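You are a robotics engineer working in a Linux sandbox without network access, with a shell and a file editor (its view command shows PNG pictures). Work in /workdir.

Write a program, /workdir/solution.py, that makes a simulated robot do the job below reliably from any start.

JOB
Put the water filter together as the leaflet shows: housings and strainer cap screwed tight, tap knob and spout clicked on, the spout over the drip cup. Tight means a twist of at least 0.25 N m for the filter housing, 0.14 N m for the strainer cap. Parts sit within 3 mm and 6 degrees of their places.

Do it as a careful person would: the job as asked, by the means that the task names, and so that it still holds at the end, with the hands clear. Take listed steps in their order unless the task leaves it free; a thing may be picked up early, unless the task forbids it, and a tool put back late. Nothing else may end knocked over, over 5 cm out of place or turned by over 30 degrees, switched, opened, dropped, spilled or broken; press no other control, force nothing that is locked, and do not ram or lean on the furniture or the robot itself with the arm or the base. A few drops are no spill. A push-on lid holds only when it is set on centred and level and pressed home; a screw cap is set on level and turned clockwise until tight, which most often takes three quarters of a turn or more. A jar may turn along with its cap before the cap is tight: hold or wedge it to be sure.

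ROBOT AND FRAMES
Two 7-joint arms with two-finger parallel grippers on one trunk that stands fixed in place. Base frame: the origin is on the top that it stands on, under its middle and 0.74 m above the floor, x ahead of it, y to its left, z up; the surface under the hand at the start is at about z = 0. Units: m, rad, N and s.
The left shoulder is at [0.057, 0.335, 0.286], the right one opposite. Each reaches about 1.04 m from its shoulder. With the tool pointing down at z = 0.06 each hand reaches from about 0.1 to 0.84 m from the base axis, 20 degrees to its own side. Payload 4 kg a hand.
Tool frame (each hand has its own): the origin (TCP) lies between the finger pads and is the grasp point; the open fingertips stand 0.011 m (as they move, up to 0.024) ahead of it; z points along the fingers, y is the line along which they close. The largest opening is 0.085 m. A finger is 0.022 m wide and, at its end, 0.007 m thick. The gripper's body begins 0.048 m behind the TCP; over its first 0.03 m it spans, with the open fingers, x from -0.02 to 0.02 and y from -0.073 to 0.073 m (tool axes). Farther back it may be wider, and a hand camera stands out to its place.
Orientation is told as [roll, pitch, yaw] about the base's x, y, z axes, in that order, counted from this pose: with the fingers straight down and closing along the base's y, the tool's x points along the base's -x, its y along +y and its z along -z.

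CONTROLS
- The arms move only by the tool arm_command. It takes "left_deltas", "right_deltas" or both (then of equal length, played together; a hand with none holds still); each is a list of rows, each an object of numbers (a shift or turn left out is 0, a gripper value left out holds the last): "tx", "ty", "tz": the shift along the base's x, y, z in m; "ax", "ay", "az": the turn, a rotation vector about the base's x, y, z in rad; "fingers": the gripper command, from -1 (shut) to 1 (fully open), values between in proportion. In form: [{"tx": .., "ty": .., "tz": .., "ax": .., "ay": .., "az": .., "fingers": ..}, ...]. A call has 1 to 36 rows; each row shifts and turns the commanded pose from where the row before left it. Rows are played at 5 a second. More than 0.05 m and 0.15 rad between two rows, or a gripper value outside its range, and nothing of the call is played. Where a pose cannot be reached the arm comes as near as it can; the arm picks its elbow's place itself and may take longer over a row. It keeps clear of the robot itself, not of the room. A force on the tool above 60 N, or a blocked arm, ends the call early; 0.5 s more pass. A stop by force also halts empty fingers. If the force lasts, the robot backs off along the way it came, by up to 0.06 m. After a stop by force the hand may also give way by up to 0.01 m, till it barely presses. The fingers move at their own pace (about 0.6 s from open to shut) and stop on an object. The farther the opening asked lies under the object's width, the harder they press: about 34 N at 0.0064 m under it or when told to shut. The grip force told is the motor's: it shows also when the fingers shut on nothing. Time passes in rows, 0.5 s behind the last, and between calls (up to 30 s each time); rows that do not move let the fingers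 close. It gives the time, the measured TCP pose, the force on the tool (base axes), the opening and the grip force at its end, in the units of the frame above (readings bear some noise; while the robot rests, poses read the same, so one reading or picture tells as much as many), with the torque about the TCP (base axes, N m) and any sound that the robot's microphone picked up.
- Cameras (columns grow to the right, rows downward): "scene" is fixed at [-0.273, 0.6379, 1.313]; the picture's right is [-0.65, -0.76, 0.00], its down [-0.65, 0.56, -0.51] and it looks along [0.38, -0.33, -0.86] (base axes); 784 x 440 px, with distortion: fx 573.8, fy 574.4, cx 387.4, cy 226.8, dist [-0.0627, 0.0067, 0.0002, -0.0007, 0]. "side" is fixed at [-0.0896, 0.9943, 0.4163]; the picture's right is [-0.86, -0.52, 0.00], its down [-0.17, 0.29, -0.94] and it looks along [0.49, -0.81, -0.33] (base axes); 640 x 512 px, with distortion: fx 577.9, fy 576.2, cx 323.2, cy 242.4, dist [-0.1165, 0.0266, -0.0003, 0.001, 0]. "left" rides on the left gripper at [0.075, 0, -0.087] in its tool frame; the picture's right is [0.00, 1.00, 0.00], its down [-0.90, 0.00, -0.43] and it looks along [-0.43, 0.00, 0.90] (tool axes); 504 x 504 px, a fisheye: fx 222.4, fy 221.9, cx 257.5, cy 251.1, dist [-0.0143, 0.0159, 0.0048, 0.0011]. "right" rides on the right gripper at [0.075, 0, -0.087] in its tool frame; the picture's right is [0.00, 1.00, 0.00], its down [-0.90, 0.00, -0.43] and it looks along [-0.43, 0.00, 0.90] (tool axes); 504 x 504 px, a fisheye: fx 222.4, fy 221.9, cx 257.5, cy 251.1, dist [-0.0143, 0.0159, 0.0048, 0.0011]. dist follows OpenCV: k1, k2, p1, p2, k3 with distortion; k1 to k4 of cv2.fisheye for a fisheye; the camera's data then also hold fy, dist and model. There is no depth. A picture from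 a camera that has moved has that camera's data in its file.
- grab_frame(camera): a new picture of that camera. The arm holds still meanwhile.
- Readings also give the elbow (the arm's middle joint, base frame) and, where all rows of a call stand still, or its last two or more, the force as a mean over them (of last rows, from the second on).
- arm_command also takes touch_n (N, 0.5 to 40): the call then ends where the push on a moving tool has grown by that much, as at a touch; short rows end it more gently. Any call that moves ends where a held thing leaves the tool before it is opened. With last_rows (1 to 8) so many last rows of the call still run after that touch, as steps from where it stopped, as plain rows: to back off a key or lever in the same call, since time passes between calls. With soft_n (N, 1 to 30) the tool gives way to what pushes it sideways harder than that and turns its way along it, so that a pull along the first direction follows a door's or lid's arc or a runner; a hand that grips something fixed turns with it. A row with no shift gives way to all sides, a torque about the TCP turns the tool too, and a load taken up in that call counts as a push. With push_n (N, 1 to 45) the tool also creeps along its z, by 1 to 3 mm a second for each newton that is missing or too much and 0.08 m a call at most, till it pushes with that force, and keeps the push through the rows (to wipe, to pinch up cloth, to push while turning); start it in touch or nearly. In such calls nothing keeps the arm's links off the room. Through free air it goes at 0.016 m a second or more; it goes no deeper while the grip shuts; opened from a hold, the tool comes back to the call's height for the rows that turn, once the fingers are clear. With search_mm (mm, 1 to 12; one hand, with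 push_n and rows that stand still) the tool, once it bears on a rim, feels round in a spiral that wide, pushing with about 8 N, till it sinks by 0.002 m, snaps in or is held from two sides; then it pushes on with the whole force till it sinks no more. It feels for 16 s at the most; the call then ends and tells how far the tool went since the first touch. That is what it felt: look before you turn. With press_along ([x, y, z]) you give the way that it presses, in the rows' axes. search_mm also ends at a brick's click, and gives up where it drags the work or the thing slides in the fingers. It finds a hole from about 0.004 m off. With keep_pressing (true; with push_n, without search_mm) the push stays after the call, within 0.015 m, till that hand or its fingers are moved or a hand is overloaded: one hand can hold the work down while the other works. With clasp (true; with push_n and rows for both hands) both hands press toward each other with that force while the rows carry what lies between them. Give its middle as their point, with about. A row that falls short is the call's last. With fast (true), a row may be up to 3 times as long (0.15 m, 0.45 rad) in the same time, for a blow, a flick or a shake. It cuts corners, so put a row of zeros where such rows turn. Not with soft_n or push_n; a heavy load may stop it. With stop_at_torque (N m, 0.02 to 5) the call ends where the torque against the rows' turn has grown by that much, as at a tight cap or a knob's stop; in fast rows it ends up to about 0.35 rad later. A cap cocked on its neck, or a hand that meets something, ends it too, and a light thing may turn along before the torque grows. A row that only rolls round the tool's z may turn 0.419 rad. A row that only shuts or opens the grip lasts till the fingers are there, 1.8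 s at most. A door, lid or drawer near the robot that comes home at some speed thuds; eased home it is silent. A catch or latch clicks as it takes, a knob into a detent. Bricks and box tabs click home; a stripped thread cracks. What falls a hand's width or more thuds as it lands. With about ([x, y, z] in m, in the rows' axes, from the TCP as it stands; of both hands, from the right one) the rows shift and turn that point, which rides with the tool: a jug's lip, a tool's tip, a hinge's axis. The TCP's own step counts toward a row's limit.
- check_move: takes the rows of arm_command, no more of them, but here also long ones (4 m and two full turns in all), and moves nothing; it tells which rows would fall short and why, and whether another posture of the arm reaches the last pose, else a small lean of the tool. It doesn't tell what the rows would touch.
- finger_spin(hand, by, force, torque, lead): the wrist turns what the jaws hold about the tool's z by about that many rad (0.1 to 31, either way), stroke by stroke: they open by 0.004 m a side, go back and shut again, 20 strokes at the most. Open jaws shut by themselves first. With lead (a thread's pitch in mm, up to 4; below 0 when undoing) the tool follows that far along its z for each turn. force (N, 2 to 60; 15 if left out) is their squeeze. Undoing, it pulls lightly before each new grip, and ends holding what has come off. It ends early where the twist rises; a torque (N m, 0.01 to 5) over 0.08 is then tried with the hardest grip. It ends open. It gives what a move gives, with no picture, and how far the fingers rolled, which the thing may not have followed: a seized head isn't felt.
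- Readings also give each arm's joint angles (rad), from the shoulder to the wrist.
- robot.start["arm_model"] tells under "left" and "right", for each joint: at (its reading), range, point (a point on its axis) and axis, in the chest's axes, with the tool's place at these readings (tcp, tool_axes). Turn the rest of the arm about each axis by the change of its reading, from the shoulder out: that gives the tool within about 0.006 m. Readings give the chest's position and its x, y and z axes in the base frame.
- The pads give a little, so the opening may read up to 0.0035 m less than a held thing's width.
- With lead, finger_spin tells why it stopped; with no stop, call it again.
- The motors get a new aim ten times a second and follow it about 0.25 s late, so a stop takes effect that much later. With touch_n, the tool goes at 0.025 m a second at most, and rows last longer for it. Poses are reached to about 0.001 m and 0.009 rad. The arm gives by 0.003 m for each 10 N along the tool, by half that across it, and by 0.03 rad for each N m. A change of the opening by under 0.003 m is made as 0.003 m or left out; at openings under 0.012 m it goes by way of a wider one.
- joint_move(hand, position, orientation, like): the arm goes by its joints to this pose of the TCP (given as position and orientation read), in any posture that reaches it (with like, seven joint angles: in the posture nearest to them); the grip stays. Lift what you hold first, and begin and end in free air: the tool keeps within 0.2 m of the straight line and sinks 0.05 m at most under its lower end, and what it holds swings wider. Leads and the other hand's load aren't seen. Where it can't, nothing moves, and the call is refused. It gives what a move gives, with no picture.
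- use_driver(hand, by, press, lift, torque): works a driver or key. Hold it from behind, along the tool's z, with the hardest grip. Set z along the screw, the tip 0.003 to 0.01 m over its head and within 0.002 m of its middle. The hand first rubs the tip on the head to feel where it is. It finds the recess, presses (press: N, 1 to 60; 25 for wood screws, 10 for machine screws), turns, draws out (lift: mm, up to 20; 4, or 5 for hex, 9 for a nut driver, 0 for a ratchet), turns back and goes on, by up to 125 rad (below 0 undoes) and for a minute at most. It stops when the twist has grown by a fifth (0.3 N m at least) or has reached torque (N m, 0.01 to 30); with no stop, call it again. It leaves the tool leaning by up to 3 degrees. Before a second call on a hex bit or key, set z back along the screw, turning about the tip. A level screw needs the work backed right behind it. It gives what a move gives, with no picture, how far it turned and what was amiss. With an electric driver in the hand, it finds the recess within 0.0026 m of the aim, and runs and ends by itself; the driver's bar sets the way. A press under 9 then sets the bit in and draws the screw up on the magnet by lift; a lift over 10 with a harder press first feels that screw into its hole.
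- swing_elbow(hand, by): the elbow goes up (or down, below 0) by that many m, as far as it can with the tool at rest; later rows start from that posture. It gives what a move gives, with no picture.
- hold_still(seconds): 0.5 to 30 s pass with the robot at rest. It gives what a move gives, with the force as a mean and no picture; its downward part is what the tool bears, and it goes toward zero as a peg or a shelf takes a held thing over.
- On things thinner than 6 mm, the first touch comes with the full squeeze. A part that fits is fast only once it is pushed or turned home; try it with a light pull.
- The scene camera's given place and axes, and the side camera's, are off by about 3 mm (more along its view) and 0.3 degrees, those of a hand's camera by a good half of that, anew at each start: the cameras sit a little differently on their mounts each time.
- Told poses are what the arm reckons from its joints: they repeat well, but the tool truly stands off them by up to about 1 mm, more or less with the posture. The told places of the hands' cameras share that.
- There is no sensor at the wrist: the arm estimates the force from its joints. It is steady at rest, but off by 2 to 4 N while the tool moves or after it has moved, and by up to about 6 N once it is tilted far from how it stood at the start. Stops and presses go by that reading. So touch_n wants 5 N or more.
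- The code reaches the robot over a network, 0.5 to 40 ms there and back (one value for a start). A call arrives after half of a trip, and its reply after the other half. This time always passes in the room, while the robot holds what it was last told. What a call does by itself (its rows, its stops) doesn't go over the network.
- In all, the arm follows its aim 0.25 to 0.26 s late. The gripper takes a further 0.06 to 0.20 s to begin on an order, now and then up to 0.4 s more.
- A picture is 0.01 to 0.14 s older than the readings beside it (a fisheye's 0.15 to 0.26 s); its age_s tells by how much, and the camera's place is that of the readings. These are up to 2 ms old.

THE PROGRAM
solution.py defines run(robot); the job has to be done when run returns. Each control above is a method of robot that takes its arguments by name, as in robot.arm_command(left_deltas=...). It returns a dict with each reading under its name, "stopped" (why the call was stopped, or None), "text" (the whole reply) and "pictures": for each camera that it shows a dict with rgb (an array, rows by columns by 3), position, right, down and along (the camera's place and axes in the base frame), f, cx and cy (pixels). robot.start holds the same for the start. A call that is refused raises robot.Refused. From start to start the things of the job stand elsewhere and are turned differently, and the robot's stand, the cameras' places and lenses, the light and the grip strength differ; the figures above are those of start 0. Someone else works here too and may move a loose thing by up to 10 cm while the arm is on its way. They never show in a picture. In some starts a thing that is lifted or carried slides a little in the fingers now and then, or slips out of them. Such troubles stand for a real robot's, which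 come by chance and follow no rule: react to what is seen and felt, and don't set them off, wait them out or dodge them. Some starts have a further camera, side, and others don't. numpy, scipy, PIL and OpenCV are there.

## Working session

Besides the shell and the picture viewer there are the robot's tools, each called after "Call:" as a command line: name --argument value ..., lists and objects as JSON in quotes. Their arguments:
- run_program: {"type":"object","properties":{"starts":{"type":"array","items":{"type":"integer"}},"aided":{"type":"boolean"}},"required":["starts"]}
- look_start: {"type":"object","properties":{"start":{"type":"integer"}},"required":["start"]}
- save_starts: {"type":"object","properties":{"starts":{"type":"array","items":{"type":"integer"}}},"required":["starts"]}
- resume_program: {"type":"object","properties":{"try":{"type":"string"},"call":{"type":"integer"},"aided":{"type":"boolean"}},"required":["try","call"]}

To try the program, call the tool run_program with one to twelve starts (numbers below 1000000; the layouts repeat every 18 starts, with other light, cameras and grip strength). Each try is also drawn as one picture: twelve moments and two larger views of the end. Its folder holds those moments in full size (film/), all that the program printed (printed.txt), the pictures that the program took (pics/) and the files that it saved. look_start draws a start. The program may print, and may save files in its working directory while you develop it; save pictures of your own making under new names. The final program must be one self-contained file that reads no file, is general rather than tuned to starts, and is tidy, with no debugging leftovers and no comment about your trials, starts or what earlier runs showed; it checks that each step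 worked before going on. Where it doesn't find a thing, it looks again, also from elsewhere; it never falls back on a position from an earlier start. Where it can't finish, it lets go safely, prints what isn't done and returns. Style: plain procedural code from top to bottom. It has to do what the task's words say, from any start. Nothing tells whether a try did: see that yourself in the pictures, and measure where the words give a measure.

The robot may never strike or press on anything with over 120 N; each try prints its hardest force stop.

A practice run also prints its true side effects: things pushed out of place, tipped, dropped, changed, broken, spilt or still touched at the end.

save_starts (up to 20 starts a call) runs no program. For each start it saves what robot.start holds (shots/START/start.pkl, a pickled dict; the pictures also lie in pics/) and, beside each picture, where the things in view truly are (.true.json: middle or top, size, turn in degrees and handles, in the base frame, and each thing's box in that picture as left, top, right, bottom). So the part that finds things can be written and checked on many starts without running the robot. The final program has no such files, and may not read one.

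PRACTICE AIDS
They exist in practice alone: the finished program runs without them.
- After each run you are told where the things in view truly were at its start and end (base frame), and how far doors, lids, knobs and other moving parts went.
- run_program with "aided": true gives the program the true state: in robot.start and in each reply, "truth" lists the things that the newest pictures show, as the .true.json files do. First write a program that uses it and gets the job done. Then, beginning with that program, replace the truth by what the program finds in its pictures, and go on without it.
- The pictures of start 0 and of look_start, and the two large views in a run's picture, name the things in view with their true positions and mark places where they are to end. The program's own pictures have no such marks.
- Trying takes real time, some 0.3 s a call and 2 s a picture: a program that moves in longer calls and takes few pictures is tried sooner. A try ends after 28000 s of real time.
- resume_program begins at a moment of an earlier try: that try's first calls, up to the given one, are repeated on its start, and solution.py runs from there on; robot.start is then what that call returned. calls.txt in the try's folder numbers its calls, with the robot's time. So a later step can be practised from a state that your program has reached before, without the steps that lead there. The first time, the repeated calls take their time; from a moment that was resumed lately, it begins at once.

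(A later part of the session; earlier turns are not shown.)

```bash
cd /workdir && cat src/c_vision.py
```

```text
# ---------------------------------------------------------------- pictures

def eye(view):
    """The camera's pose, corrected for how it sits on its mount."""
    return view['told'] @ W['mount'][view['hand']]


def project(view, points):
    T = eye(view)
    x, y, z = np.moveaxis((points - T[:3, 3]) @ T[:3, :3], -1, 0)
    off = np.hypot(x, y) + 1e-9
    angle = np.minimum(np.arctan2(off, z), 1.5)
    scale = angle * np.polyval(view['lens'], angle ** 2) / off
    return np.stack([x * scale, y * scale], -1) * view['focus'] + view['middle']


def make_view(picture, hand, readings):
    """A picture with its camera's data, and with a fourth layer that is 0 where it shows the robot."""
    axes = Rotation.from_matrix(np.c_[picture['right'], picture['down'], picture['along']]).as_matrix()
    view = dict(hand=hand, told=pose(picture['position'], axes), lens=np.r_[picture['dist'][::-1], 1],
                focus=np.array([picture['f'], picture['fy']]), middle=np.array([picture['cx'], picture['cy']]) - .5)
    clear = np.zeros(picture['rgb'].shape[:2], np.uint8)
    cv2.circle(clear, view['middle'].astype(int), int(.475 * len(clear)), 1, -1)
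    around = unit(np.array([d for d in itertools.product((-1, 0, 1), repeat=3) if any(d)]))
    for arm in HANDS:
        width = max(readings[arm + '_gripper_width'], 0)
        balls = np.vstack([finger_balls(width), hand_balls(width)])
        balls = balls[balls[:, 2] > (-.09 if arm == hand else -1)]
        for centre, radius in zip(*robot_balls(arm, np.array(readings[arm + '_joint angles']), balls)):
            blot(clear, view, centre + (radius + .001) * around)
    for T, half in TRUNK:
        for z in np.linspace(-1, 1, 12):
            section = around * np.r_[half[[0, -2]], 0] + (0, 0, z * half[-1])
            blot(clear, view, carry(T, np.vstack([section, section + (0, 0, half[-1] / 6 * (z < 1))])))
    view['image'] = np.dstack([picture['rgb'], 255 * cv2.erode(clear, np.ones((3, 3)))])
    return view


def blot(mask, view, points):
    """Clears the part of the mask that a small convex body covers."""
    T = eye(view)
    if (unit(points - T[:3, 3]) @ T[:3, 2]).max() > .3:
        cv2.fillConvexPoly(mask, cv2.convexHull(project(view, points).round().astype(np.int32)), 0)


def pixels(view, where):
    """The colours at these places in a picture, kept above 0, and how far they are clear of the robot."""
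    values = cv2.remap(view['image'], where[..., 0], where[..., 1], cv2.INTER_LINEAR).astype(np.float32)
    return values[..., :3] + 10, values[..., 3] / 255


def sample(view, points):
    return pixels(view, project(view, points).astype(np.float32))


def guise(kind, T, camera):
    """The outline that suits this view: on a map, lying down, or with the strainer's hoops too close to tell apart."""
    sight, lying = camera - T[:3, 3], abs(T[2, 2]) < .75
    name = 'lying' if lying else 'outline'
    if kind == 'strainer':
        spacing = np.linalg.norm(np.cross(sight, T[:3, 2])) / (sight @ sight)
        name = 'mapped' if sight[2] > 9 and not lying else 'blurred' if spacing < 2 or sight @ sight > .35 ** 2 else name
    return KINDS[kind].get(name, KINDS[kind]['outline'])


def silhouette(kind, T, camera):
    """The edges of a thing as seen from there: their places, outward directions and colours."""
    rows = reframe(guise(kind, T, camera), T)
    back = unit(camera - rows[:, :3])
    facing = (rows[:, 6:9] * back).sum(1)
    shown = (rows[:, 15] > 0) | ((facing > 0) != ((rows[:, 9:12] * back).sum(1) > 0))
    out = np.cross(rows[:, 3:6], back) * np.where((facing > 0) | (rows[:, 15] > 0), 1, -1)[:, None]
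    shown &= np.linalg.norm(out, axis=1) > .3
    out = unit(out[shown])
    return rows[shown, :3] + out * rows[shown, 15:], out, rows[shown, 12:15]


def fall(thing, change, colour):
    """How much a change in the picture looks like leaving this colour.

    On chrome, and on a housing in the shade of the hand, any change counts a little.
    """
    amount = (change * colour).sum(-1)
    uncertain = thing['kind'] == 'spout' or (thing['kind'] == 'housing' and 'held' in thing)
    return np.maximum(amount, 2 * np.abs(change[..., 2])) if uncertain else amount


def unhidden(points, camera, solids):
    line_of_sight = points[:, None] + np.geomspace(.006, .3, 22)[:, None] * unit(camera - points)[:, None]
    return (gap(line_of_sight, solids, .002) > .001).all(1)


def edges(thing, view, reach, others):
    """Looks across the thing's outline, reach pixels each way, for the edge in the picture.

    Gives for each point in plain sight its place, its outward direction, the size of a pixel there,
    how many pixels farther out the edge lies and how clear that edge is.
    """
    camera = eye(view)[:3, 3]
    points, out, colour = silhouette(thing['kind'], thing['pose'], camera)
    distance = np.linalg.norm(camera - points, axis=1)
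    own = [(thing['pose'] @ T, half) for T, half in KINDS[thing['kind']].get('opaque', ())]
    keep = unhidden(points, camera, [*others, *own]) & (distance < .7)
    if not keep.any():
        return np.zeros((0, 3)), np.zeros((0, 3)), *np.zeros((3, 0))
    points, out, colour, pixel = points[keep], out[keep], colour[keep], distance[keep] / view['focus'][0]
    steps = np.arange(-reach - 2, reach + 2.1, .5)
    across, clear = sample(view, points[:, None] + steps[:, None] * (out * pixel[:, None])[:, None])
    drop = fall(thing, np.log(across[:, :-6] / across[:, 6:]), colour[:, None])
    change = across[:, 1:-5] - across[:, 5:-1] + across[:, 2:-4] - across[:, 4:-2]
    steps = steps[3:-3]
    level = (across[:, 1:-7] + across[:, 7:-1]) / 2
    before, top, after = [fall(thing, part / level, colour[:, None]) for part in (change[:, :-2], change[:, 1:-1], change[:, 2:])]
    merit = (top >= np.maximum(before, after)) * np.minimum(top, 1.6) * (1 - .4 * (steps[1:-1] / reach) ** 2)
    i, at = np.arange(len(points)), merit.argmax(1)
    offset = steps[at + 1] + .25 * np.clip((after - before) / np.maximum(2 * top - before - after, 1e-6), -1, 1)[i, at]
    clarity = np.clip(drop[i, at + 1], 0, 1) * (merit[i, at] > 0) * clear[i, at + 1] * clear[i, at + 7]
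    keep = clear[:, len(steps) // 2 - 1:len(steps) // 2 + 8].min(1) > .99
    return points[keep], out[keep], pixel[keep], offset[keep], clarity[keep]


def normal_equations(thing, view, reach, others, centre):
    """Least-squares terms for a shift of the thing and a turn about the centre.

    Wild points count little, and so does an offset that all edges share, since blur can cause that.
    """
    points, out, pixel, offset, clarity = edges(thing, view, reach, others)
    J = np.hstack([out, np.cross(points - centre, out)]) / pixel[:, None]
    weight = clarity ** 2 / (1 + (offset / (.35 * reach)) ** 2)
    weighted = J.T * weight - np.outer(weight @ J, weight) / (weight.sum() + 10)
    return weighted @ J, weighted @ offset


def fit(thing, views, spread, others=(), reaches=(5, 4, 3, 2, 2), frame=None):
    """Moves the thing onto its outline in the pictures, and gives how well it then matches (0 to 1).

    spread tells how far it may be off: shifts along and turns about the axes of frame.
    """
    frame = pose(thing['pose'][:3, 3]) if frame is None else frame
    centre, axes = frame[:3, 3], np.kron(np.eye(2), frame[:3, :3])
    stiffness = axes @ np.diag(1 / np.square(spread)) @ axes.T
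    moved = np.zeros(6)
    for reach in reaches:
        terms = [normal_equations(thing, view, reach, others, centre) for view in views]
        step = np.linalg.solve(stiffness + sum(t[0] for t in terms), sum(t[1] for t in terms) - stiffness @ moved)
        thing['pose'] = pose(centre + step[:3], turn(step[3:])) @ shifted(thing['pose'], -centre)
        centre, moved = centre + step[:3], moved + step
    return match(thing, views, others)


def match(thing, views, others=()):
    """The share of the thing's outline that the pictures bear out; what is hardly seen gets little."""
    found = seen = 0
    for view in views:
        _, _, pixel, offset, clarity = edges(thing, view, 2, others)
        weight = np.minimum(1, .0015 / pixel) ** 2
        found += (weight * clarity * np.exp(-(offset / 1.8) ** 2)).sum()
        seen += weight.sum()
    return found / (seen + 6)


def in_sight(thing, view, others):
    """The share of the thing's outline that this picture could show."""
    return len(edges(thing, view, 2, others)[0]) / (len(silhouette(thing['kind'], thing['pose'], eye(view)[:3, 3])[0]) + 1)


def right_way_round(thing, views, others):
    """Above 0 if the pictures show the part's hollow end, which is dark in its middle, at the end where it should be."""
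    spec, T, total = KINDS[thing['kind']], thing['pose'], 0
    mouth, hole, least = spec['mouth']
    radii = np.array([.4 * hole, .6 * hole + .4 * spec['radius']])
    for view, end in itertools.product(views, (1, -1)):
        face = carry(T, radii[:, None, None] * (spin(Z, circle(12)) @ X) + end * spec['half'] * Z)
        camera = eye(view)[:3, 3]
        colours, clear = sample(view, face)
        shown = (clear.min(0) > .99) & unhidden(face[1], camera, others)
        if end * T[:3, 2] @ unit(camera - face[0, 0]) > .35 and shown.sum() > 6:
            inner, outer = np.median(colours[:, shown, 2], axis=1)
            total += end * mouth * np.clip(np.log(outer / inner) / least - 1, -1, 1)
    return total


def calibrate(thing, spread, views, others):
    """Finds how the hand cameras sit on their mounts, from views of one thing from many sides."""
    stiffness = np.diag(1 / np.square(np.r_[spread, np.tile((.001, .001, .002, .002, .002, .002), 2)]))
    moved = np.zeros(18)
    for hand, at in zip(HANDS, (6, 12)):
        moved[at:at + 6] = np.r_[W['mount'][hand][:3, 3], turn_between(np.eye(3), W['mount'][hand][:3, :3])]
    for reach in (4, 3, 2, 2, 2):
        A, b = stiffness.copy(), -stiffness @ moved
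        centre = thing['pose'][:3, 3]
        for view in views:
            H, g = normal_equations(thing, view, reach, others, centre)
            R, lever = eye(view)[:3, :3], centre - eye(view)[:3, 3]
            J, at = np.eye(6, 18), 6 + 6 * HANDS.index(view['hand'])
            J[:, at:at + 6] = -np.block([[R, np.cross(R.T, lever).T], [np.zeros((3, 3)), R]])
            A, b = A + J.T @ H @ J, b + J.T @ g
        step = np.linalg.solve(A, b)
        moved += step
        thing['pose'] = pose(centre + step[:3], turn(step[3:6]) @ thing['pose'][:3, :3])
        for hand, at in zip(HANDS, (6, 12)):
            W['mount'][hand] = pose(moved[at:at + 3], turn(moved[at + 3:at + 6]))


# ---------------------------------------------------------------- finding things

# How far a thing may be off, along and about x, y and z, as it stands, lies or leans on something.
STANDING, LYING, ASKEW = (.02, .02, .0002, .0005, .0005, .3), (.02, .02, .001, .015, .015, .3), (.02, .02, .005, .15, .15, .3)


def top_view(scan, height, cell):
    """The scanned area as seen from straight above, sharp for what lies at this height."""
    key = round(height / .006), cell
    if key not in scan['maps']:
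        low, high = scan['area']
        cells = np.ceil((high - low) / cell / 6).astype(int)
        x, y = np.meshgrid(*[low[i] + (np.arange(cells[i]) * 6 + 2.5) * cell for i in (0, 1)], indexing='ij')
        points = np.stack([x, y, np.full_like(x, key[0] * .006)], -1)
        size = tuple(6 * cells[::-1])
        total, weights = 0, 1e-9
        for view in scan['views']:
            camera = eye(view)[:3, 3]
            sight = points[:, :, None] + np.linspace(.04, .7, 8)[:, None] * (camera - points)[:, :, None]
            weight = (gap(sight, scan['screens'], .002) > 0).all(-1) * unit(camera - points)[..., 2] ** 5
            where = cv2.resize(project(view, points).astype(np.float32), size)
            flat, clear = pixels(view, where)
            weight = cv2.resize(weight.astype(np.float32), size) * clear * cv2.blur(clear, (9, 9)) ** 4
            if weight.max() > 0:
                usual = np.median(flat[::4, ::4][weight[::4, ::4] >= .2 * weight[::4, ::4].max()], 0)
                total, weights = total + np.log(flat / usual) * weight[..., None], weights + weight[..., None]
        scan['maps'][key] = cv2.GaussianBlur(total / weights, (0, 0), .6)
    return scan['maps'][key]


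def ridges(flat):
    """How much each place stands out as a thin streak, as a chrome tube does on any ground."""
    disc = cv2.getStructuringElement(cv2.MORPH_ELLIPSE, (7, 7))
    return np.minimum(np.maximum(*[cv2.morphologyEx(flat @ np.float32(colour), cv2.MORPH_TOPHAT, disc) for colour in (PALE, (2, -4, 2))]), .5)


def candidates(kind, stances, scan, cell, count, taken=()):
    """The most likely poses of a thing in the scanned area; stances are its poses at x = y = 0."""
    shape = np.array(top_view(scan, 0, cell).shape[:2])
    best, which, levels = np.full(shape, -9, np.float32), np.zeros(shape, int), {}
    border = int(.36 / cell)
    places = np.dstack([*(scan['area'][0][:, None, None] + cell * np.indices(shape)), np.zeros(shape)])
    unknown = gap(places + .013 * Z, solids_of(W['things'], SEARCH_ORDER) + TRUNK, .01) > .006
    for n, stance in enumerate(stances):
        points, out, colours = silhouette(kind, stance, np.array([.001, .002, 50]))
        chosen = np.linspace(0, len(points) - 1, min(len(points), 60)).astype(int)
        total = np.zeros(shape, np.float32)
        for point, way, colour in zip(points[chosen], out[chosen], colours[chosen]):
            key = round(point[2] / .006), tuple(colour)
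            if key not in levels:
                flat = top_view(scan, point[2], cell)
                level = ridges(flat) * unknown if kind == 'spout' else flat @ colour.astype(np.float32)
                levels[key] = np.pad(level, border, 'edge')
            (a, b), (c, d) = [border + np.round(point[:2] / cell + by * way[:2]).astype(int) for by in (-.8, 1.6)]
            drop = levels[key][a:a + shape[0], b:b + shape[1]] - levels[key][c:c + shape[0], d:d + shape[1]]
            total += np.clip(drop, -.3, .8, out=drop)
        total /= len(chosen) + 1
        which[total > best] = n
        best = np.maximum(best, total)
    best[gap(places + stances[0][:3, 3], taken, .006) < .005] = -9
    found = []
    for _ in range(count):
        i, j = np.unravel_index(best.argmax(), shape)
        if best[i, j] > .08:
            found.append(shifted(stances[which[i, j]], places[i, j]))
        cv2.circle(best, (int(j), int(i)), 8, -9, -1)
    return found
```

```bash
cd /workdir && cat src/d_find.py
```

```text
def make_scan(views, low, high):
    return dict(views=views, area=np.array([low, high], float), maps={}, screens=solids_of(W['things'], ['leaflet']))


def things_of(kind):
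    return [thing for thing in W['things'] if thing['kind'] == kind]


def covers(thing, p, margin=0.):
    """Whether a point lies over the base or a tray."""
    half = KINDS[thing['kind']]['solids'][0][1]
    return (np.abs((p - thing['pose'][:3, 3]) @ thing['pose'][:3, :2]) < half[:2] + margin).all()


def floor_under(p):
    return max([0] + [height for kind, height in (('tray', .004), ('base', DECK)) for t in things_of(kind) if covers(t, p)])


def find_large(kind, scan, yaws, count=1):
    found = []
    for T in candidates(kind, pose(R=spin(Z, yaws)), scan, .005, count + 3):
        thing = dict(kind=kind, pose=T)
        thing['match'] = fit(thing, scan['views'], STANDING, scan['screens'], (8, 6, 5, 4, 3, 2))
        found.append(thing)
    kept = []
    for thing in sorted(found, key=lambda t: -t['match']):
        if thing['match'] > .25 and all(np.linalg.norm(thing['pose'][:3, 3] - t['pose'][:3, 3]) > .2 for t in kept):
            kept.append(thing)
    return kept[:count]


def find_table(scan):
    """The table's two corners: on each side, the first long straight edge on the way out from the robot."""
    flat = top_view(scan, 0, .005)
    grid = [scan['area'][0, axis] + .005 * np.arange(flat.shape[axis]) for axis in (0, 1)]
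    inner = np.array([(-.03, -.5), (.62, .38)])
    corners = np.zeros((2, 2))
    for axis, other, share in ((0, 1, 65), (1, 0, 35)):
        band = np.moveaxis(flat, axis, 0)[:, (grid[other] > inner[0, other]) & (grid[other] < inner[1, other])]
        step, where = np.percentile(np.abs(band[2:] - band[:-2]).sum(-1), share, axis=1), grid[axis][1:-1]
        for side, beyond in enumerate((inner[0, axis] - where, where - inner[1, axis])):
            strength = step * (beyond > 0)
            corners[side, axis] = where[np.argmin(np.where(strength > .4 * strength.max(), beyond, 9))]
    return corners


def stances_of(kind):
    """The ways a part can rest on a level surface at height 0, in groups that are searched together."""
    spec, yaws = KINDS[kind], spin(Z, circle(64))
    if kind == 'ring':
        return [pose((0, 0, .0105))[None], pose((0, 0, .0025))[None]]
    if kind == 'spout':
        return [pose(R=yaws @ spin(Y, -.035)), pose((0, 0, .011), np.vstack([yaws @ spin(X, way * 1.62) for way in (1, -1)]))]
    return [pose((0, 0, spec['half']))[None], pose((0, 0, spec['radius']), yaws[:32:2] @ spin(Y, np.pi / 2))]


def leaning_spouts():
    """The ways the spout can hang from the base with its bend on the table."""
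    R = np.vstack([spin(Z, circle(40)) @ spin(X, way * 1.87) @ spin(Z, roll) for way in (1, -1) for roll in (-.45, 0, .45)])
    return raised(pose(R=R), .006 - (GOOSENECK @ R[:, 2].T).min(0))


def views_near(views, p):
    """The nearest few pictures in which the robot does not hide this place."""
    def remoteness(view):
        return np.linalg.norm(eye(view)[:3, 3] - p) + 1 - sample(view, p[None, None])[1][0, 0]
    return sorted(views, key=remoteness)[:5]


def core(thing):
    """Points well inside the thing."""
    if thing['kind'] == 'ring':
        return carry(thing['pose'], spin(Z, circle(12)) @ X * .025)
    return np.vstack([carry(T, np.outer(np.linspace(-.8, .8, 5) * half[-1], Z)) for T, half in solids_of([thing])])


def middle(thing):
    return core(thing).mean(0)


def bottom(kind, T):
    """The height of a part's lowest point at this pose."""
    return min(S[2, 3] - abs(S[2, 2]) * half[1] - np.hypot(*S[2, :2]) * half[0] for S, half in solids_of([dict(kind=kind, pose=T)]))


def settle(thing, views, others, reaches=(4, 3, 2, 2)):
    """Fits a resting part to the pictures, trying also the ways of resting that look much like this one."""
    kind, T, flip = thing['kind'], thing['pose'], pose(R=spin(X, np.pi))
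    options = [thing] + [dict(thing, pose=T @ flip)] * (kind == 'housing')
    if kind == 'strainer':
        options += [dict(kind=kind, pose=shifted(stance, (*T[:2, 3], floor_under(T[:3, 3]))), askew=False)
                    for group in stances_of(kind) for stance in group[::2]]
    for option in options:
        spread = ASKEW if option.get('askew') else STANDING if abs(option['pose'][2, 2]) > .9 else LYING
        option['match'] = fit(option, views, spread, others, reaches, pose(middle(option)))
    thing.update(max(options, key=lambda option: option['match']))
    if 'mouth' in KINDS[kind] and right_way_round(thing, views, others) < 0:
        thing['pose'] = thing['pose'] @ flip
        thing['match'] = match(thing, views, others)


def try_askew(thing, views, others):
    """Lets the part leave its level rest, if the pictures clearly show it leaning on something or raised."""
    free = dict(thing, askew=True)
    for reaches in ((7, 5, 4), (4, 3, 2, 2)):
        settle(free, views, others, reaches)
    tilt = np.arccos(min(1, abs(free['pose'][:3, 2] @ thing['pose'][:3, 2])))
    differs = thing['kind'] == 'spout' or tilt > .09 or middle(free)[2] > middle(thing)[2] + .004
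    sunk = min(map(floor_under, core(free))) - bottom(free['kind'], free['pose'])
    if free['match'] > thing['match'] + .04 and differs and sunk < (.006 if thing['kind'] == 'spout' and tilt > .09 else .002):
        thing.update(free)


def screens(without=None):
    """What can hide a thing from a camera."""
    return solids_of([thing for thing in W['things'] if thing is not without and thing['kind'] not in ('tray', 'rails')])


def stands_at(thing, seat):
    """Whether a part stands on this seat, however it is turned."""
    T = np.linalg.inv(W['base']['pose'] @ seat) @ thing['pose']
    return np.hypot(*T[:2, 3]) < .005 and abs(T[2, 3]) < .013 and abs(T[2, 2]) > .93


def light_in_neck(views):
    """For each picture that looks into the neck, how light it is there beside the deck: an empty neck is dark."""
    ring, others = spin(Z, circle(8)) @ X, solids_of(W['things'], ['cap', 'housing', 'spout', 'leaflet'])
    points = carry(W['base']['pose'], np.array([(*NECK, .06) + .003 * ring, (*NECK, DECK) + .026 * ring]))
    shares = []
    for view in views:
        camera = eye(view)[:3, 3]
        colours, clear = sample(view, points)
        if unit(camera - points[0, 0])[2] > .8 and clear[0].min() > .99 and unhidden(points[0], camera, others).all():
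            shares.append(np.median(colours[0, :, 1]) / np.median(colours[1, :, 1]))
    return shares


def on_table(thing):
    points = core(thing)
    return (np.abs(points[:, :2] - W['table'].mean(0)) < np.ptp(W['table'], axis=0) / 2 - .025).all() and points[:, 2].min() > 0


def has_room(thing):
    """Whether a part would be on the table there, and on its seat or clear of all that is known."""
    seated = any(stands_at(thing, seat) for kind, _, seat in STEPS if kind == thing['kind'])
    return (on_table(thing) and (seated or gap(core(thing), screens() + TRUNK).min() > .001)
            and all(apart(thing['pose'], known['pose']) > .015 for known in things_of(thing['kind'])))


def guesses_for(kind, scan, count):
    """Poses in which a part may be found, in rounds: on the table, on the base and, for the spout, between the two."""
    solids = screens() + TRUNK
    for floor in (.002, DECK):
        poses = [T for stances in stances_of(kind) for T in candidates(kind, raised(stances, floor), scan, .0025, count, solids)]
        poses = [raised(T, floor_under(T[:3, 3]) - floor) for T in poses if abs(floor_under(T[:3, 3]) - floor) < .01]
        if floor == DECK:
            poses += [W['base']['pose'] @ seat for name, _, seat in STEPS if name == kind]
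        elif kind == 'spout':
            poses += [tray['pose'] @ pose(R=spin(Z, yaw)) @ SPOUT_ON_TRAY for tray in things_of('tray') for yaw in (0, np.pi)]
        yield poses
    if kind == 'spout':
        yield candidates(kind, leaning_spouts(), scan, .0025, count, solids)


def find_parts(kind, scan, count, share):
    """Adds up to so many parts of one kind to the known things, if their match is this share of a sure one."""
    found = []
    for poses in guesses_for(kind, scan, 3 * count + 7) if count else ():
        fitted, others = [dict(kind=kind, pose=T) for T in poses], screens() + TRUNK
        for thing in fitted:
            settle(thing, views_near(scan['views'], middle(thing)), others)
        for rank, thing in enumerate(sorted(fitted, key=lambda t: -t['match'])):
            if rank < count + 2 or (kind == 'spout' and abs(thing['pose'][2, 2]) < .9):
                try_askew(thing, views_near(scan['views'], middle(thing)), others)
            thing['match'] -= .15 * sum(gone['kind'] == kind and apart(gone['pose'], thing['pose']) < .02 for gone in W['gone'])
        for thing in sorted(fitted, key=lambda t: -t['match']):
            if len(found) < count and thing['match'] > share * KINDS[kind]['sure'] and has_room(thing):
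                found.append(thing)
                W['things'].append(thing)
        if len(found) == count:
            return found
    if kind == 'strainer' and count and min(light_in_neck(scan['views']), default=0) > .6:
        found = [dict(kind=kind, pose=W['base']['pose'] @ seat) for name, _, seat in STEPS if name == kind]
        W['things'] += found
    return found
```

```bash
cd /workdir && cat src/e_move.py src/g_plan.py
```

```text
# ---------------------------------------------------------------- moving

PARK = np.array([0, -.25, 0, 1, 0, 1.9, 0])
# Hands and loads travel at this height or above, well clear of any loose part.
HIGH = .15
# The last look at a part is taken from this far back along the fingers.
NEAR = .05
# A part that has no room for the fingers is drawn this far at a time.
DRAG = .045


def call(control, **arguments):
    """Works one of the robot's controls, keeps its readings and tells whether it ran to its end."""
    W['now'] = getattr(W['robot'], control)(**arguments)
    return not W['now']['stopped']


def other(hand):
    return HANDS[hand == 'left']


def joints(hand):
    return np.array(W['now'][hand + '_joint angles'])


def width(hand):
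    return W['now'][hand + '_gripper_width']


def tool(hand):
    R = Rotation.from_euler('xyz', W['now'][hand + '_orientation']).as_matrix()
    return pose(W['now'][hand + '_position'], R @ DOWN)


def play(hand, rows, **options):
    return all(call('arm_command', **{hand + '_deltas': rows[i:i + 36]}, **options) for i in range(0, len(rows), 36))


def fingers(opening):
    return [{'fingers': float(np.clip(2 * opening / OPEN - 1, -1, 1))}]


def rows_of(shift, twist, step):
    count = max(1, int(np.ceil(np.linalg.norm(shift) / step)), int(np.ceil(np.linalg.norm(twist) / .141)))
    return [dict(zip(('tx', 'ty', 'tz', 'ax', 'ay', 'az'), (np.r_[shift, twist] / count).tolist()))] * count


def line(hand, T, step=.03, told=None, **options):
    """Goes straight to the pose; told is the pose last commanded, for when a load has bent the arm away from it."""
    here = tool(hand) if told is None else told
    return play(hand, rows_of(T[:3, 3] - here[:3, 3], turn_between(here[:3, :3], T[:3, :3]), step), **options)


def feel(hand, T, step=.005, force=7, near=.002):
    """Goes straight toward the pose until something is touched, and gives how far it stays short."""
    left = apart(tool(hand), T)
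    for _ in range(4):
        arrived = line(hand, T, step, touch_n=force)
        before, left = left, apart(tool(hand), T)
        if arrived or left < near or before - left < .001:
            break
    return left


def arm_solids(hand, q):
    T, elbow = forward(hand, q)
    wrist = backed(T, WRIST)[:3, 3]
    return [rod(W['arm'][hand]['shoulder'], elbow, .065), rod(elbow, wrist, .06), rod(wrist, backed(T, -.025)[:3, 3], .1)]


def room(without=None):
    """All that stands still: the trunk, the things, the table, and walls to its right and ahead of it."""
    (_, right), (front, left) = W['table']
    return (TRUNK + solids_of([thing for thing in W['things'] if thing is not without])
            + [box((0, 0, -.5), (2, 2, .5)), box((0, right - .5, 0), (2, .5, 2)), box((front + .5, 0, 0), (.5, 2, 2)),
               box((0, left + .53, 0), (2, .5, .1))])


def clearance(hand, q, balls, solids):
    centres, radii = robot_balls(hand, q, balls)
    return gap(centres, solids, .085) - radii


def load():
    return next((thing for thing in W['things'] if 'held' in thing), None)


def load_balls():
    """Balls, in the tool frame, that cover the part in the hand."""
    held = [dict(kind=load()['kind'], pose=load()['held'])] if load() else []
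    return [np.c_[carry(T, np.outer(np.linspace(-1, 1, 6) * max(half[1] - half[0] / 2, 0), Z)), [half[0]] * 6]
            for T, half in solids_of(held)]


def route(hand, goal):
    """The quickest clear way to these joint angles, as a list of joint angles, or None."""
    start, shoulder = joints(hand), W['arm'][hand]['shoulder']
    balls = np.vstack([finger_balls(max(width(hand), 0)), hand_balls(max(width(hand), 0)), *load_balls()])
    tallest = .115 if things_of('leaflet') else .28
    solids = room(load()) + arm_solids(other(hand), joints(other(hand))) + [box((0, 0, 0), (2, 2, tallest))]
    ends = np.array([start, goal])
    end_poses, end_room = forward(hand, ends)[0], clearance(hand, ends, balls, solids).min(1)
    stops = []
    for q, T in zip(ends, end_poses):
        out = (backed(T, WRIST)[:3, 3] - shoulder) * (1, 1, 0)
        lifts = [up * Z + pull * (.42 * unit(out) - out) for up, pull in ((.07, 0), (.16, 0), (.12, .6), (.26, 1))]
        above, slack = inverse(hand, shifted(np.array([T] * len(lifts)), np.array(lifts)))
        above[:, 6] = q[6]
        stops.append([None, *above[slack > .03]])
    hubs = [None] + [np.r_[pan, lean, 0, 1.5, 0, 1.64 - lean, (start[6] + goal[6]) / 2]
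                     for pan, lean in itertools.product((start[0], (start[0] + goal[0]) / 2, goal[0], 0), (.2, -.1))]
    ways = [[q for q in (start, a, hub, b, goal) if q is not None] for a, hub, b in itertools.product(stops[0], hubs, stops[1])]
    known, best, least = {}, None, .012
    for way in sorted(ways, key=lambda way: (np.abs(np.diff(way, axis=0)).max(1) + .3).sum()):
        lack = 0
        for a, b in zip(way, way[1:]):
            key = a.tobytes(), b.tobytes()
            if key not in known and lack < least:
                q = np.linspace(a, b, 4 + int(np.abs(b - a)[:6].max() / .04 + abs(b - a)[6] / .15))
                wanted = (end_room - .3 * np.abs(end_room) + .2 * apart(forward(hand, q)[0][:, None], end_poses)).min(1)
                known[key] = (np.minimum(wanted, .02) - clearance(hand, q, balls, solids).min(1)).max()
            lack = max(lack, known.get(key, 0))
        if lack <= 0:
            return way[1:]
        if lack < least:
            best, least = way[1:], lack
    return best


def swing(hand, goal):
    """Goes by the joints, in pieces so short that the tool neither sinks nor strays on them."""
    for pieces in range(1, 8):
        q = np.linspace(joints(hand), goal, 8 * pieces + 1)
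        path = forward(hand, q)[0]
        parts = np.array([path[i:i + 9, :3, 3] for i in range(0, 8 * pieces, 8)])
        if ((parts[:, ::8, 2].min(1) - parts[:, :, 2].min(1)).max() < .03
                and np.linalg.norm(parts[:, 4] - parts[:, ::8].mean(1), axis=1).max() < .12):
            break
    return all(call('joint_move', hand=hand, position=T[:3, 3].tolist(), like=like.tolist(),
                    orientation=Rotation.from_matrix(T[:3, :3] @ DOWN).as_euler('xyz').tolist())
               for T, like in zip(path[8::8], q[8::8]))


def travel_by_joints(hand, goal):
    if np.abs(goal - joints(hand)).max() < .08 and apart(forward(hand, goal)[0], tool(hand)) < .002:
        return True
    for _ in range(2):
        way = route(hand, goal)
        try:
            return way is not None and all(swing(hand, q) for q in way)
        except W['robot'].Refused:
            # A load close to the robot's body has to be drawn clear of it first.
            if tool(hand)[0, 3] > .3 or not line(hand, shifted(tool(hand), (.06, 0, .04))):
                break
    return False


def park(hand):
    return np.abs(joints(hand) - PARK).max() < .2 or travel_by_joints(hand, PARK)


def travel(hand, T):
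    """Brings the tool to a pose high over the table, with the other arm out of the way."""
    goal, slack = inverse(hand, T)
    return slack > 0 and park(other(hand)) and travel_by_joints(hand, goal)


def look(hand):
    call('hold_still', seconds=.5)
    return make_view(W['robot'].grab_frame(camera=hand)['pictures'][hand], hand, W['now'])


# ---------------------------------------------------------------- choosing grips

def grips_of(kind):
    """The ways to hold a part: tool poses in its frame, the width between the pads, and how poor each hold is."""
    spec, grips = KINDS[kind], []
    if kind == 'ring':
        for side, roll, pitch, depth in itertools.product((1, -1), np.arange(-3, 4) * .14, (0, .14, -.14), (.003, .0018)):
            T = backed(pose((0, side * .025, 0), spin(X, roll) @ spin(Y, pitch) @ DOWN), tip(.006) - depth)
            grips.append((T, .007, 2 * abs(roll) + 4 * abs(pitch) + 1.2 * (depth < .002)))
    else:
        balls = np.vstack([finger_balls(spec['opening']), hand_balls(spec['opening'])])
        tilts = np.radians([0] + [way * tilt for tilt in (10, 20, 30, 38, 46, 55, 72, 90) for way in (1, -1)])
        depths = (-.004, .001, .006) if spec['opening'] < .04 else (.005, .011)
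        places = [(low, high, across, z) for low, high, across in spec['holds'] for z in np.arange(high - .003, low + .007, -.005)]
        for (low, high, across, place), tilt, depth in itertools.product(places, tilts, depths):
            for yaw in [0] if kind != 'spout' else circle(2 if across < .015 else 4):
                T = backed(pose(place * Z, spin(Z, yaw) @ spin(Y, tilt) @ DOWN), tip(across) - depth)
                x, _, z = carry(np.linalg.inv(T), np.outer(np.arange(low + .0005, high, .001), Z)).T
                contact = .001 * ((np.abs(x) < .0105) & (z < tip(across) - .0005)).sum()
                if contact > .006 and (gap(carry(T, balls[:, :3]), spec['solids']) > balls[:, 3]).all():
                    grips.append((T, across, 2 * max(0, 1 - contact / .018) + .5 * (kind == 'spout') * (yaw < 3 or across > .015)))
        if kind in ('housing', 'cap', 'knob', 'cup'):
            grips += [(pose(R=spin(X, np.pi)) @ T, across, poor) for T, across, poor in grips if -.9 < T[2, 2] < -.1]
    return [np.array(column) for column in zip(*grips)]


def unfitness(kind, grips):
    """How badly each grip serves for fitting the part.

    What clicks on needs a straight push, and a long part that the camera sees end on may swing unnoticed.
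    """
    if kind in CLICKS:
        return 7 * (1 + grips[:, 2, 2])
    sight = np.arccos(np.abs(unit(carry(grips, [CAMERA])[:, 0])[:, 2]))
    return 8 * np.maximum(0, 1 - sight / .42) * (KINDS[kind]['half'] > .04)


def turns_of(kind, count=36):
    """The turns that leave a part looking the same."""
    turns = pose(R=spin(Z, circle(1 if kind == 'spout' else count)))
    return np.vstack([turns, pose(R=spin(X, np.pi)) @ turns]) if 'either_way' in KINDS[kind] else turns


def over(T):
    """The pose at the height of travel from which the tool comes to T: down first, then along its fingers."""
    near = backed(T, NEAR)
    return raised(near, np.maximum(0, HIGH - backed(near, -.024)[..., 2, 3]))


def lift_of(kind, T):
    """How far a part at this pose is raised to come to the height of travel."""
    return max(.04, HIGH - bottom(kind, T))


def rate(hand, thing, tools, lift, opening=None):
    """How awkward it is to grip or let go of the part with the tool at each of these poses; inf where it cannot be done."""
    spec, flat = KINDS[thing['kind']], tools.reshape(-1, 4, 4)
    shut = opening or (.006 if thing['kind'] == 'ring' else spec['holds'][0][2])
    opening = opening or spec['opening']
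    pads = np.vstack([finger_balls(opening), finger_balls(shut)[:4], finger_balls(shut)[13:17]])
    balls = np.vstack([pads, hand_balls(opening)])
    solids = room(thing) + arm_solids(other(hand), PARK)
    index = np.flatnonzero(flat[:, 2, 2] < -.5)
    T = flat[index]
    path = np.array([T, backed(T, .02), backed(T, NEAR), over(T), raised(T, .3 * lift), raised(T, lift)])
    q, slack = inverse(hand, path)
    good = (slack.min(0) > .04) & (np.abs(q - q[0])[..., 4:].max((0, 2)) < 1)
    tight = np.ones((2, len(T)))
    for step in q:
        room_left = clearance(hand, step[good], balls, solids)
        tight[:, good] = np.minimum(tight[:, good], [room_left[:, :len(pads)].min(1), room_left[:, len(pads):].min(1)])
        good &= (tight[0] > (.0003 if thing['kind'] == 'ring' else .0015)) & (tight[1] > .004)
    cost = .8 * np.arccos(np.clip(-T[:, 2, 2], -1, 1)) + .06 * np.abs(q[0, :, 6])
    for weight, amount, enough in ((1.2, tight[0], .006), (1.5, tight[1], .02), (1, slack.min(0), .3), (.7, np.abs(q[..., 5]).min(0), .45)):
        cost += weight * np.maximum(0, 1 - amount / enough)
    for failed_hand, failed in W['failed']:
        cost += 2 * ((failed_hand == hand) & (apart(T, failed) < .03) & ((T[:, :3, :3] * failed[:3, :3]).sum((1, 2)) > 2.8))
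    costs = np.full(len(flat), np.inf)
    costs[index[good]] = cost[good]
    return costs.reshape(tools.shape[:-2])


def rate_site(hand, thing, T, grips):
    """For each grip, the cost and the tool's pose at the best turn of the part, when it is at T."""
    tools = (T @ turns_of(thing['kind']))[None] @ grips[:, None]
    costs = rate(hand, thing, tools, lift_of(thing['kind'], T))
    return costs.min(1), tools[np.arange(len(grips)), costs.argmin(1)]


def on_base(seat):
    """A pose on the base, which is taken to stand level."""
    T = W['base']['pose']
    return pose((T @ seat)[:3, 3], spin(Z, np.arctan2(T[1, 0], T[0, 0])) @ seat[:3, :3])


def free_spots(thing, lying, count):
    """Poses in which a part can be put down on its way: on the bare table, or for an upright spout loosely in its socket."""
    spec = KINDS[thing['kind']]
    if thing['kind'] == 'spout' and not lying:
        spots = [on_base(pose((*SPOUT_SOCKET, .0375), spin(Z, yaw))) for yaw in circle(12)]
        others = solids_of([t for t in W['things'] if t is not thing and t is not W['base']])
        return [T for T in spots if gap(core(dict(thing, pose=T)), others).min() > .02]
    x, y = np.meshgrid(np.arange(.12, W['table'][1, 0] - .1, .02), np.arange(W['table'][0, 1] + .15, W['table'][1, 1] - .07, .02))
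    places = np.stack([x, y, np.full_like(x, .005)], -1).reshape(-1, 3)
    solids = TRUNK + solids_of([t for t in W['things'] if t is not thing])
    reach = np.abs([np.linalg.norm((places - W['arm'][hand]['shoulder'])[:, :2], axis=1) - .46 for hand in HANDS])
    merit = gap(places, solids, .08) - (.2 * np.maximum(0, reach - .18) + .02 * reach).sum(0)
    stances = [pose(spec['half'] * Z)] if not lying else pose(spec['radius'] * Z, spin(Z, circle(6)) @ spin(Y, np.pi / 2))
    if thing['kind'] == 'spout':
        stances = stances_of('spout')[1][::8] @ pose((.02, 0, -.07))
    spots = []
    for _ in range(count):
        place = places[merit.argmax()] * (1, 1, 0)
        merit[np.linalg.norm(places - place, axis=1) < .1] = -9
        spots += [shifted(stance, place) for stance in stances]
    return [T for T in spots if gap(core(dict(thing, pose=T)) * (1, 1, 0) + .005 * Z, solids).min() > spec['radius'] + .02]


def can_shift(thing, way, solids):
    """Whether a part can go this way from where it rests without running into anything."""
    room_left = gap(core(thing) + np.linspace(0, 1, 9)[:, None, None] * way, solids).min(1)
    return room_left.min() > min(room_left[0], KINDS[thing['kind']]['radius']) - .004


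def plan_move(thing, goal):
    """The cost, hand, tool pose and width for picking a part up, and the spot to put it down on first, if it needs one."""
    kind = thing['kind']
    grips, widths, poor = grips_of(kind)
    poor = np.array([poor + .25 * (hand != W['hand']) for hand in HANDS])

    def rated(T):
        return [np.array(column) for column in zip(*[rate_site(hand, thing, T, grips) for hand in HANDS])]

    picks, tools = rated(thing['pose'])
    if not np.isfinite(picks.min()) or not can_shift(thing, .12 * Z, screens(thing)):
        return None
    ends = rated(raised(goal, LET_GO.get(kind, 0)))[0] + unfitness(kind, grips)
    spots, first = [None], np.zeros(ends.shape, int)
    for lying in (False, True)[:1 + (kind != 'ring')]:
        if (poor + picks + ends).min() < 3.5 + 2.5 * lying:
            break
        for spot in free_spots(thing, lying, 3 if lying else 5):
            there = rated(spot)[0]
            by_spot = there + (poor + there + ends).min() + .5
            first[by_spot < ends], ends = len(spots), np.minimum(ends, by_spot)
            spots.append(spot)
    cost = poor + picks + ends
    best = np.unravel_index(cost.argmin(), cost.shape)
    return (cost[best], HANDS[best[0]], tools[best], widths[best[1]], spots[first[best]]) if np.isfinite(cost[best]) else None


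def plan_drag(thing):
    """The hand, its pose on top of a low part and the way to draw that part to where fingers fit around it, or None."""
    spec, lying = KINDS[thing['kind']], abs(thing['pose'][2, 2]) < .7
    if thing['kind'] == 'ring' or (spec['half'] > .02 and not lying):
        return None
    top = raised(thing['pose'] @ pose(.037 * Z * (thing['kind'] == 'spout')), spec['radius' if lying else 'half'] + .004)[:3, 3]
    leans = [np.eye(3)] + [turn(lean * axis) for lean in (.3, .6) for axis in spin(Z, circle(8)) @ X]
    tools = backed(pose(top, np.vstack([lean @ spin(Z, circle(24)) @ DOWN for lean in leans])), tip(0))
    grips, options = grips_of(thing['kind'])[0], []
    for way in DRAG * spin(Z, circle(12)) @ X:
        moved = dict(thing, pose=shifted(thing['pose'], way))
        if on_table(moved) and can_shift(thing, way, room(thing)):
            gripping = min(rate_site(hand, thing, moved['pose'], grips)[0].min() for hand in HANDS)
            for hand in HANDS:
                cost = np.max([rate(hand, thing, shifted(tools, part * way), .04, .001) for part in (0, .5, 1)], 0)
                cost += min(gripping, 9) - 20 * gap(core(moved), screens(thing) + TRUNK).min()
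                options.append((cost.min(), hand, tools[cost.argmin()], way))
    cost, *plan = min(options, key=lambda option: option[0], default=[np.inf])
    return plan if np.isfinite(cost) else None


def plan_twist(thing, grip, opening, strokes):
    """The hand, first tool pose and length of stroke for turning clockwise over a part on the base, or None."""
    tools, options = thing['pose'] @ pose(R=spin(Z, -circle(72))) @ grip, []
    for hand in HANDS:
        cost = rate(hand, thing, tools, .04, opening)
        for stroke in strokes:
            worst = np.max([np.roll(cost, -i) for i in range(stroke // 5 + 1)], 0)
            options.append((worst.min() + 200 / stroke + .5 * (hand != W['hand']), hand, tools[worst.argmin()], np.radians(stroke)))
    cost, *plan = min(options, key=lambda option: option[0])
    return plan if np.isfinite(cost) else None
```

```bash
cd /workdir && cat src/h_look.py
```

```text
# ---------------------------------------------------------------- keeping track of things

# Places and headings of the left hand for looking over the table; the right hand mirrors them.
LOOKOUTS = [[(.35, .15, .33, -1.57), (.24, .08, .33, -2.6), (.5, .1, .35, 0),
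             (.48, .38, .35, .3), (.33, .4, .33, 1.57), (.16, .46, .42, 2.9)],
            [(.3, .42, .33, 2.2), (.45, .4, .33, 1), (.42, .25, .33, -.5), (.3, .02, .33, -1.2), (.2, .15, .33, -2.9)]]
# The plainest parts are sought first, so that the others are not mistaken for them.
SEARCH_ORDER = ('carbon cartridge', 'mineral cartridge', 'knob', 'ring', 'cap', 'spout',
                'sediment cartridge', 'housing', 'cup', 'strainer')


def lookouts(hand, tour):
    side = W['arm'][hand]['side']
    return [pose((x, side * y, z), spin(Z, np.pi + side * heading) @ DOWN) for x, y, z, heading in LOOKOUTS[tour]]


def look_around(hand, place):
    """Pictures of one place from three sides, taken by turning the hand about its own axis as low over it as is safe."""
    shoulder = W['arm'][hand]['shoulder'] * (1, 1, 0)
    out = place * (1, 1, 0) - shoulder
    balls = np.vstack([finger_balls(OPEN), hand_balls(OPEN), *load_balls()])
    for height in (.2, .26, .33):
        q = inverse(hand, pose(shoulder + unit(out) * np.clip(np.linalg.norm(out), .27, .6) + height * Z, DOWN))[0]
        goals = np.array([np.r_[q[:6], roll * np.sign(joints(hand)[6] + 1e-6)] for roll in (2.1, 0, -2.1)])
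        if clearance(hand, goals, balls, room(load())).min() > .02:
            return [look(hand) for goal in goals if park(other(hand)) and travel_by_joints(hand, goal)]
    return []


def forget(things):
    W['things'] = [thing for thing in W['things'] if not any(thing is gone for gone in things)]


def loose_parts():
    return [thing for thing in W['things'] if thing['kind'] in SEARCH_ORDER and 'seat' not in thing and 'held' not in thing]


def missing(kind):
    return sum(step[0] == kind for step in STEPS) - len(things_of(kind))


def move_base(T):
    W['base']['pose'] = T
    for thing in W['things']:
        if 'seat' in thing:
            thing['pose'] = T @ thing['seat']


def find_base(scan):
    found = find_large('base', scan, circle(120))
    if found and 'base' not in W:
        W['base'] = found[0]
        W['things'] += found
        calibrate(W['base'], STANDING, scan['views'], scan['screens'])
    elif found:
        move_base(found[0]['pose'])
    return bool(found)


def sits(thing, views):
    """Whether the pictures show a part on its seat and the right way up, as far as they can show it."""
    seen, others, views = dict(thing), screens(thing), views_near(views, middle(thing))
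    if thing['kind'] == 'strainer':
        return np.median(light_in_neck(views) or [1]) > .52
    views = [view for view in views if in_sight(thing, view, others) > .3]
    if not views:
        return True
    share = fit(seen, views, (.002, .002, .001, .005, .005, .005), others) / KINDS[thing['kind']]['sure']
    flipped = 'mouth' in KINDS[thing['kind']] and right_way_round(seen, views, others) < 0
    return share > .7 and apart(seen['pose'], thing['pose']) < .005 and not flipped


def check_seats(views):
    """Forgets the parts that only rested on their seats and are no longer there."""
    forget([thing for thing in W['things'] if 'seat' in thing and 'fast' not in thing and not sits(thing, views)])


def survey(views=()):
    """Finds everything afresh, and goes round a second time from other places if something stays unseen."""
    views = list(views)
    for tour in range(len(LOOKOUTS)):
        for hand in (W['hand'], other(W['hand'])):
            if width(hand) > .02:
                play(hand, fingers(0))
            views += [look(hand) for T in lookouts(hand, tour) if travel(hand, T)]
            W['hand'] = hand
        if not things_of('leaflet'):
            W['things'] += find_large('leaflet', make_scan(views, (.3, -.5), (.9, .4)), np.arange(-.3, .31, .03))
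            W['table'] = find_table(make_scan(views, (-.22, -1), (.86, .86)))
        scan = make_scan(views, W['table'][0] + .025, W['table'][1] - .025)
        if not find_base(scan):
            continue
        forget(things_of('tray'))
        scan['maps'].clear()
        W['things'] += find_large('tray', scan, circle(120)[:60], 2)
        check_seats(views)
        for thing in loose_parts():
            settle(thing, views_near(views, middle(thing)), screens(thing))
            if thing['match'] < KINDS[thing['kind']]['sure']:
                forget([thing])
        for share in (1, .7):
            for kind in SEARCH_ORDER:
                find_parts(kind, scan, missing(kind), share)
        for ring in things_of('ring'):
            note_rails(ring)
        if not any(missing(kind) for kind in SEARCH_ORDER):
            break


def note_rails(ring):
    """A ring that lies raised on a tray rests on two rails."""
    for tray in things_of('tray'):
        if covers(tray, ring['pose'][:3, 3]) and ring['pose'][2, 3] > .012:
            forget([rails for rails in things_of('rails') if apart(rails['pose'], ring['pose']) < .04])
            W['things'].append(dict(kind='rails', pose=pose((*ring['pose'][:2, 3], 0), tray['pose'][:3, :3])))


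def find_again(thing, hand):
    """Seeks a part that is no longer where it was: nearby first, then all over the table."""
    forget([thing])
    place = middle(thing)
    low, high = np.maximum(place[:2] - .17, W['table'][0] + .025), np.minimum(place[:2] + .17, W['table'][1] - .025)
    views = look_around(hand, place)
    if len(views) < 2 or not find_parts(thing['kind'], make_scan(views, low, high), 1, 1):
        survey(views)


def follow_base(view, around, least=.42):
    """Fits the base to a picture, most closely around one place on it; False if it is not where it was."""
    base = dict(kind='base', pose=on_base(np.eye(4)))
    base['pose'][2, 3], others = 0, screens(W['base'])
    if fit(base, [view], (.01, .01, .0007, .003, .003, .05), others, (7, 5, 3, 2, 2), pose(around)) < least:
        return in_sight(base, view, others) < .12
    move_base(base['pose'])
    return True


def find_base_again(hand):
    views = []
    for T in sorted(lookouts(hand, 0), key=lambda T: apart(T, W['base']['pose']))[:4]:
        views += [look(hand)] if travel(hand, T) else []
    centre = W['base']['pose'][:2, 3]
    return find_base(make_scan(views, centre - .35, centre + .35))


def follow_parts(view, target):
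    """Fits the loose parts around the target to a picture, and gives the first that is not where it was."""
    for thing in sorted(loose_parts(), key=lambda thing: apart(thing['pose'], target['pose'])):
        others, seen = screens(thing), dict(thing)
        if thing is target or (apart(thing['pose'], target['pose']) < .16 and in_sight(thing, view, others) > .7):
            settle(seen, [view], others, (7, 5, 3, 2, 2))
            share = seen['match'] / KINDS[thing['kind']]['sure']
            if share > (.6 if thing is target else .9):
                thing.update(seen)
                if thing['kind'] == 'ring':
                    note_rails(thing)
            elif share < .3 or thing is target:
                return thing
    return None


def follow_load(thing, hand, view):
    """Fits the held part to a picture, since it may have slid or swung between the pads."""
    T, ring = tool(hand), thing['kind'] == 'ring'
    pads, others = backed(T, -.015), screens(thing)
    turns = {'ring': (.1, .05, .05), 'spout': (.03, .03, .05)}.get(thing['kind'], (.004, .03, .004))
    options = []
    for angle in (0, .15, -.15, .35, -.35):
        option = dict(thing, pose=pads @ pose(R=spin(X if ring else Y, angle)) @ np.linalg.inv(pads) @ T @ thing['held'])
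        options.append((fit(option, [view], (.002, .001, .002, *turns), others, (7, 5, 3, 2, 2), pads) - .2 * abs(angle), option['pose']))
        if options[0][0] > KINDS[thing['kind']]['sure']:
            break
    best, thing['pose'] = max(options, key=lambda option: option[0])
    if best > .5 * KINDS[thing['kind']]['sure']:
        thing['held'] = np.linalg.inv(T) @ thing['pose']
    thing['pose'] = T @ thing['held']


def calibrate_hand(hand):
    """Looks at the base from all round, once for each hand, which shows exactly where its camera sits."""
    if hand in W['calibrated']:
        return
    views, base, before = look_around(hand, W['base']['pose'][:3, 3]), dict(W['base']), dict(W['mount'])
    calibrate(base, (.02, .02, .0003, .005, .005, .1), views, screens(W['base']))
    if len(views) == 3 and match(base, views, screens(W['base'])) > .3:
        W['calibrated'].add(hand)
    else:
        W['mount'] = before
```

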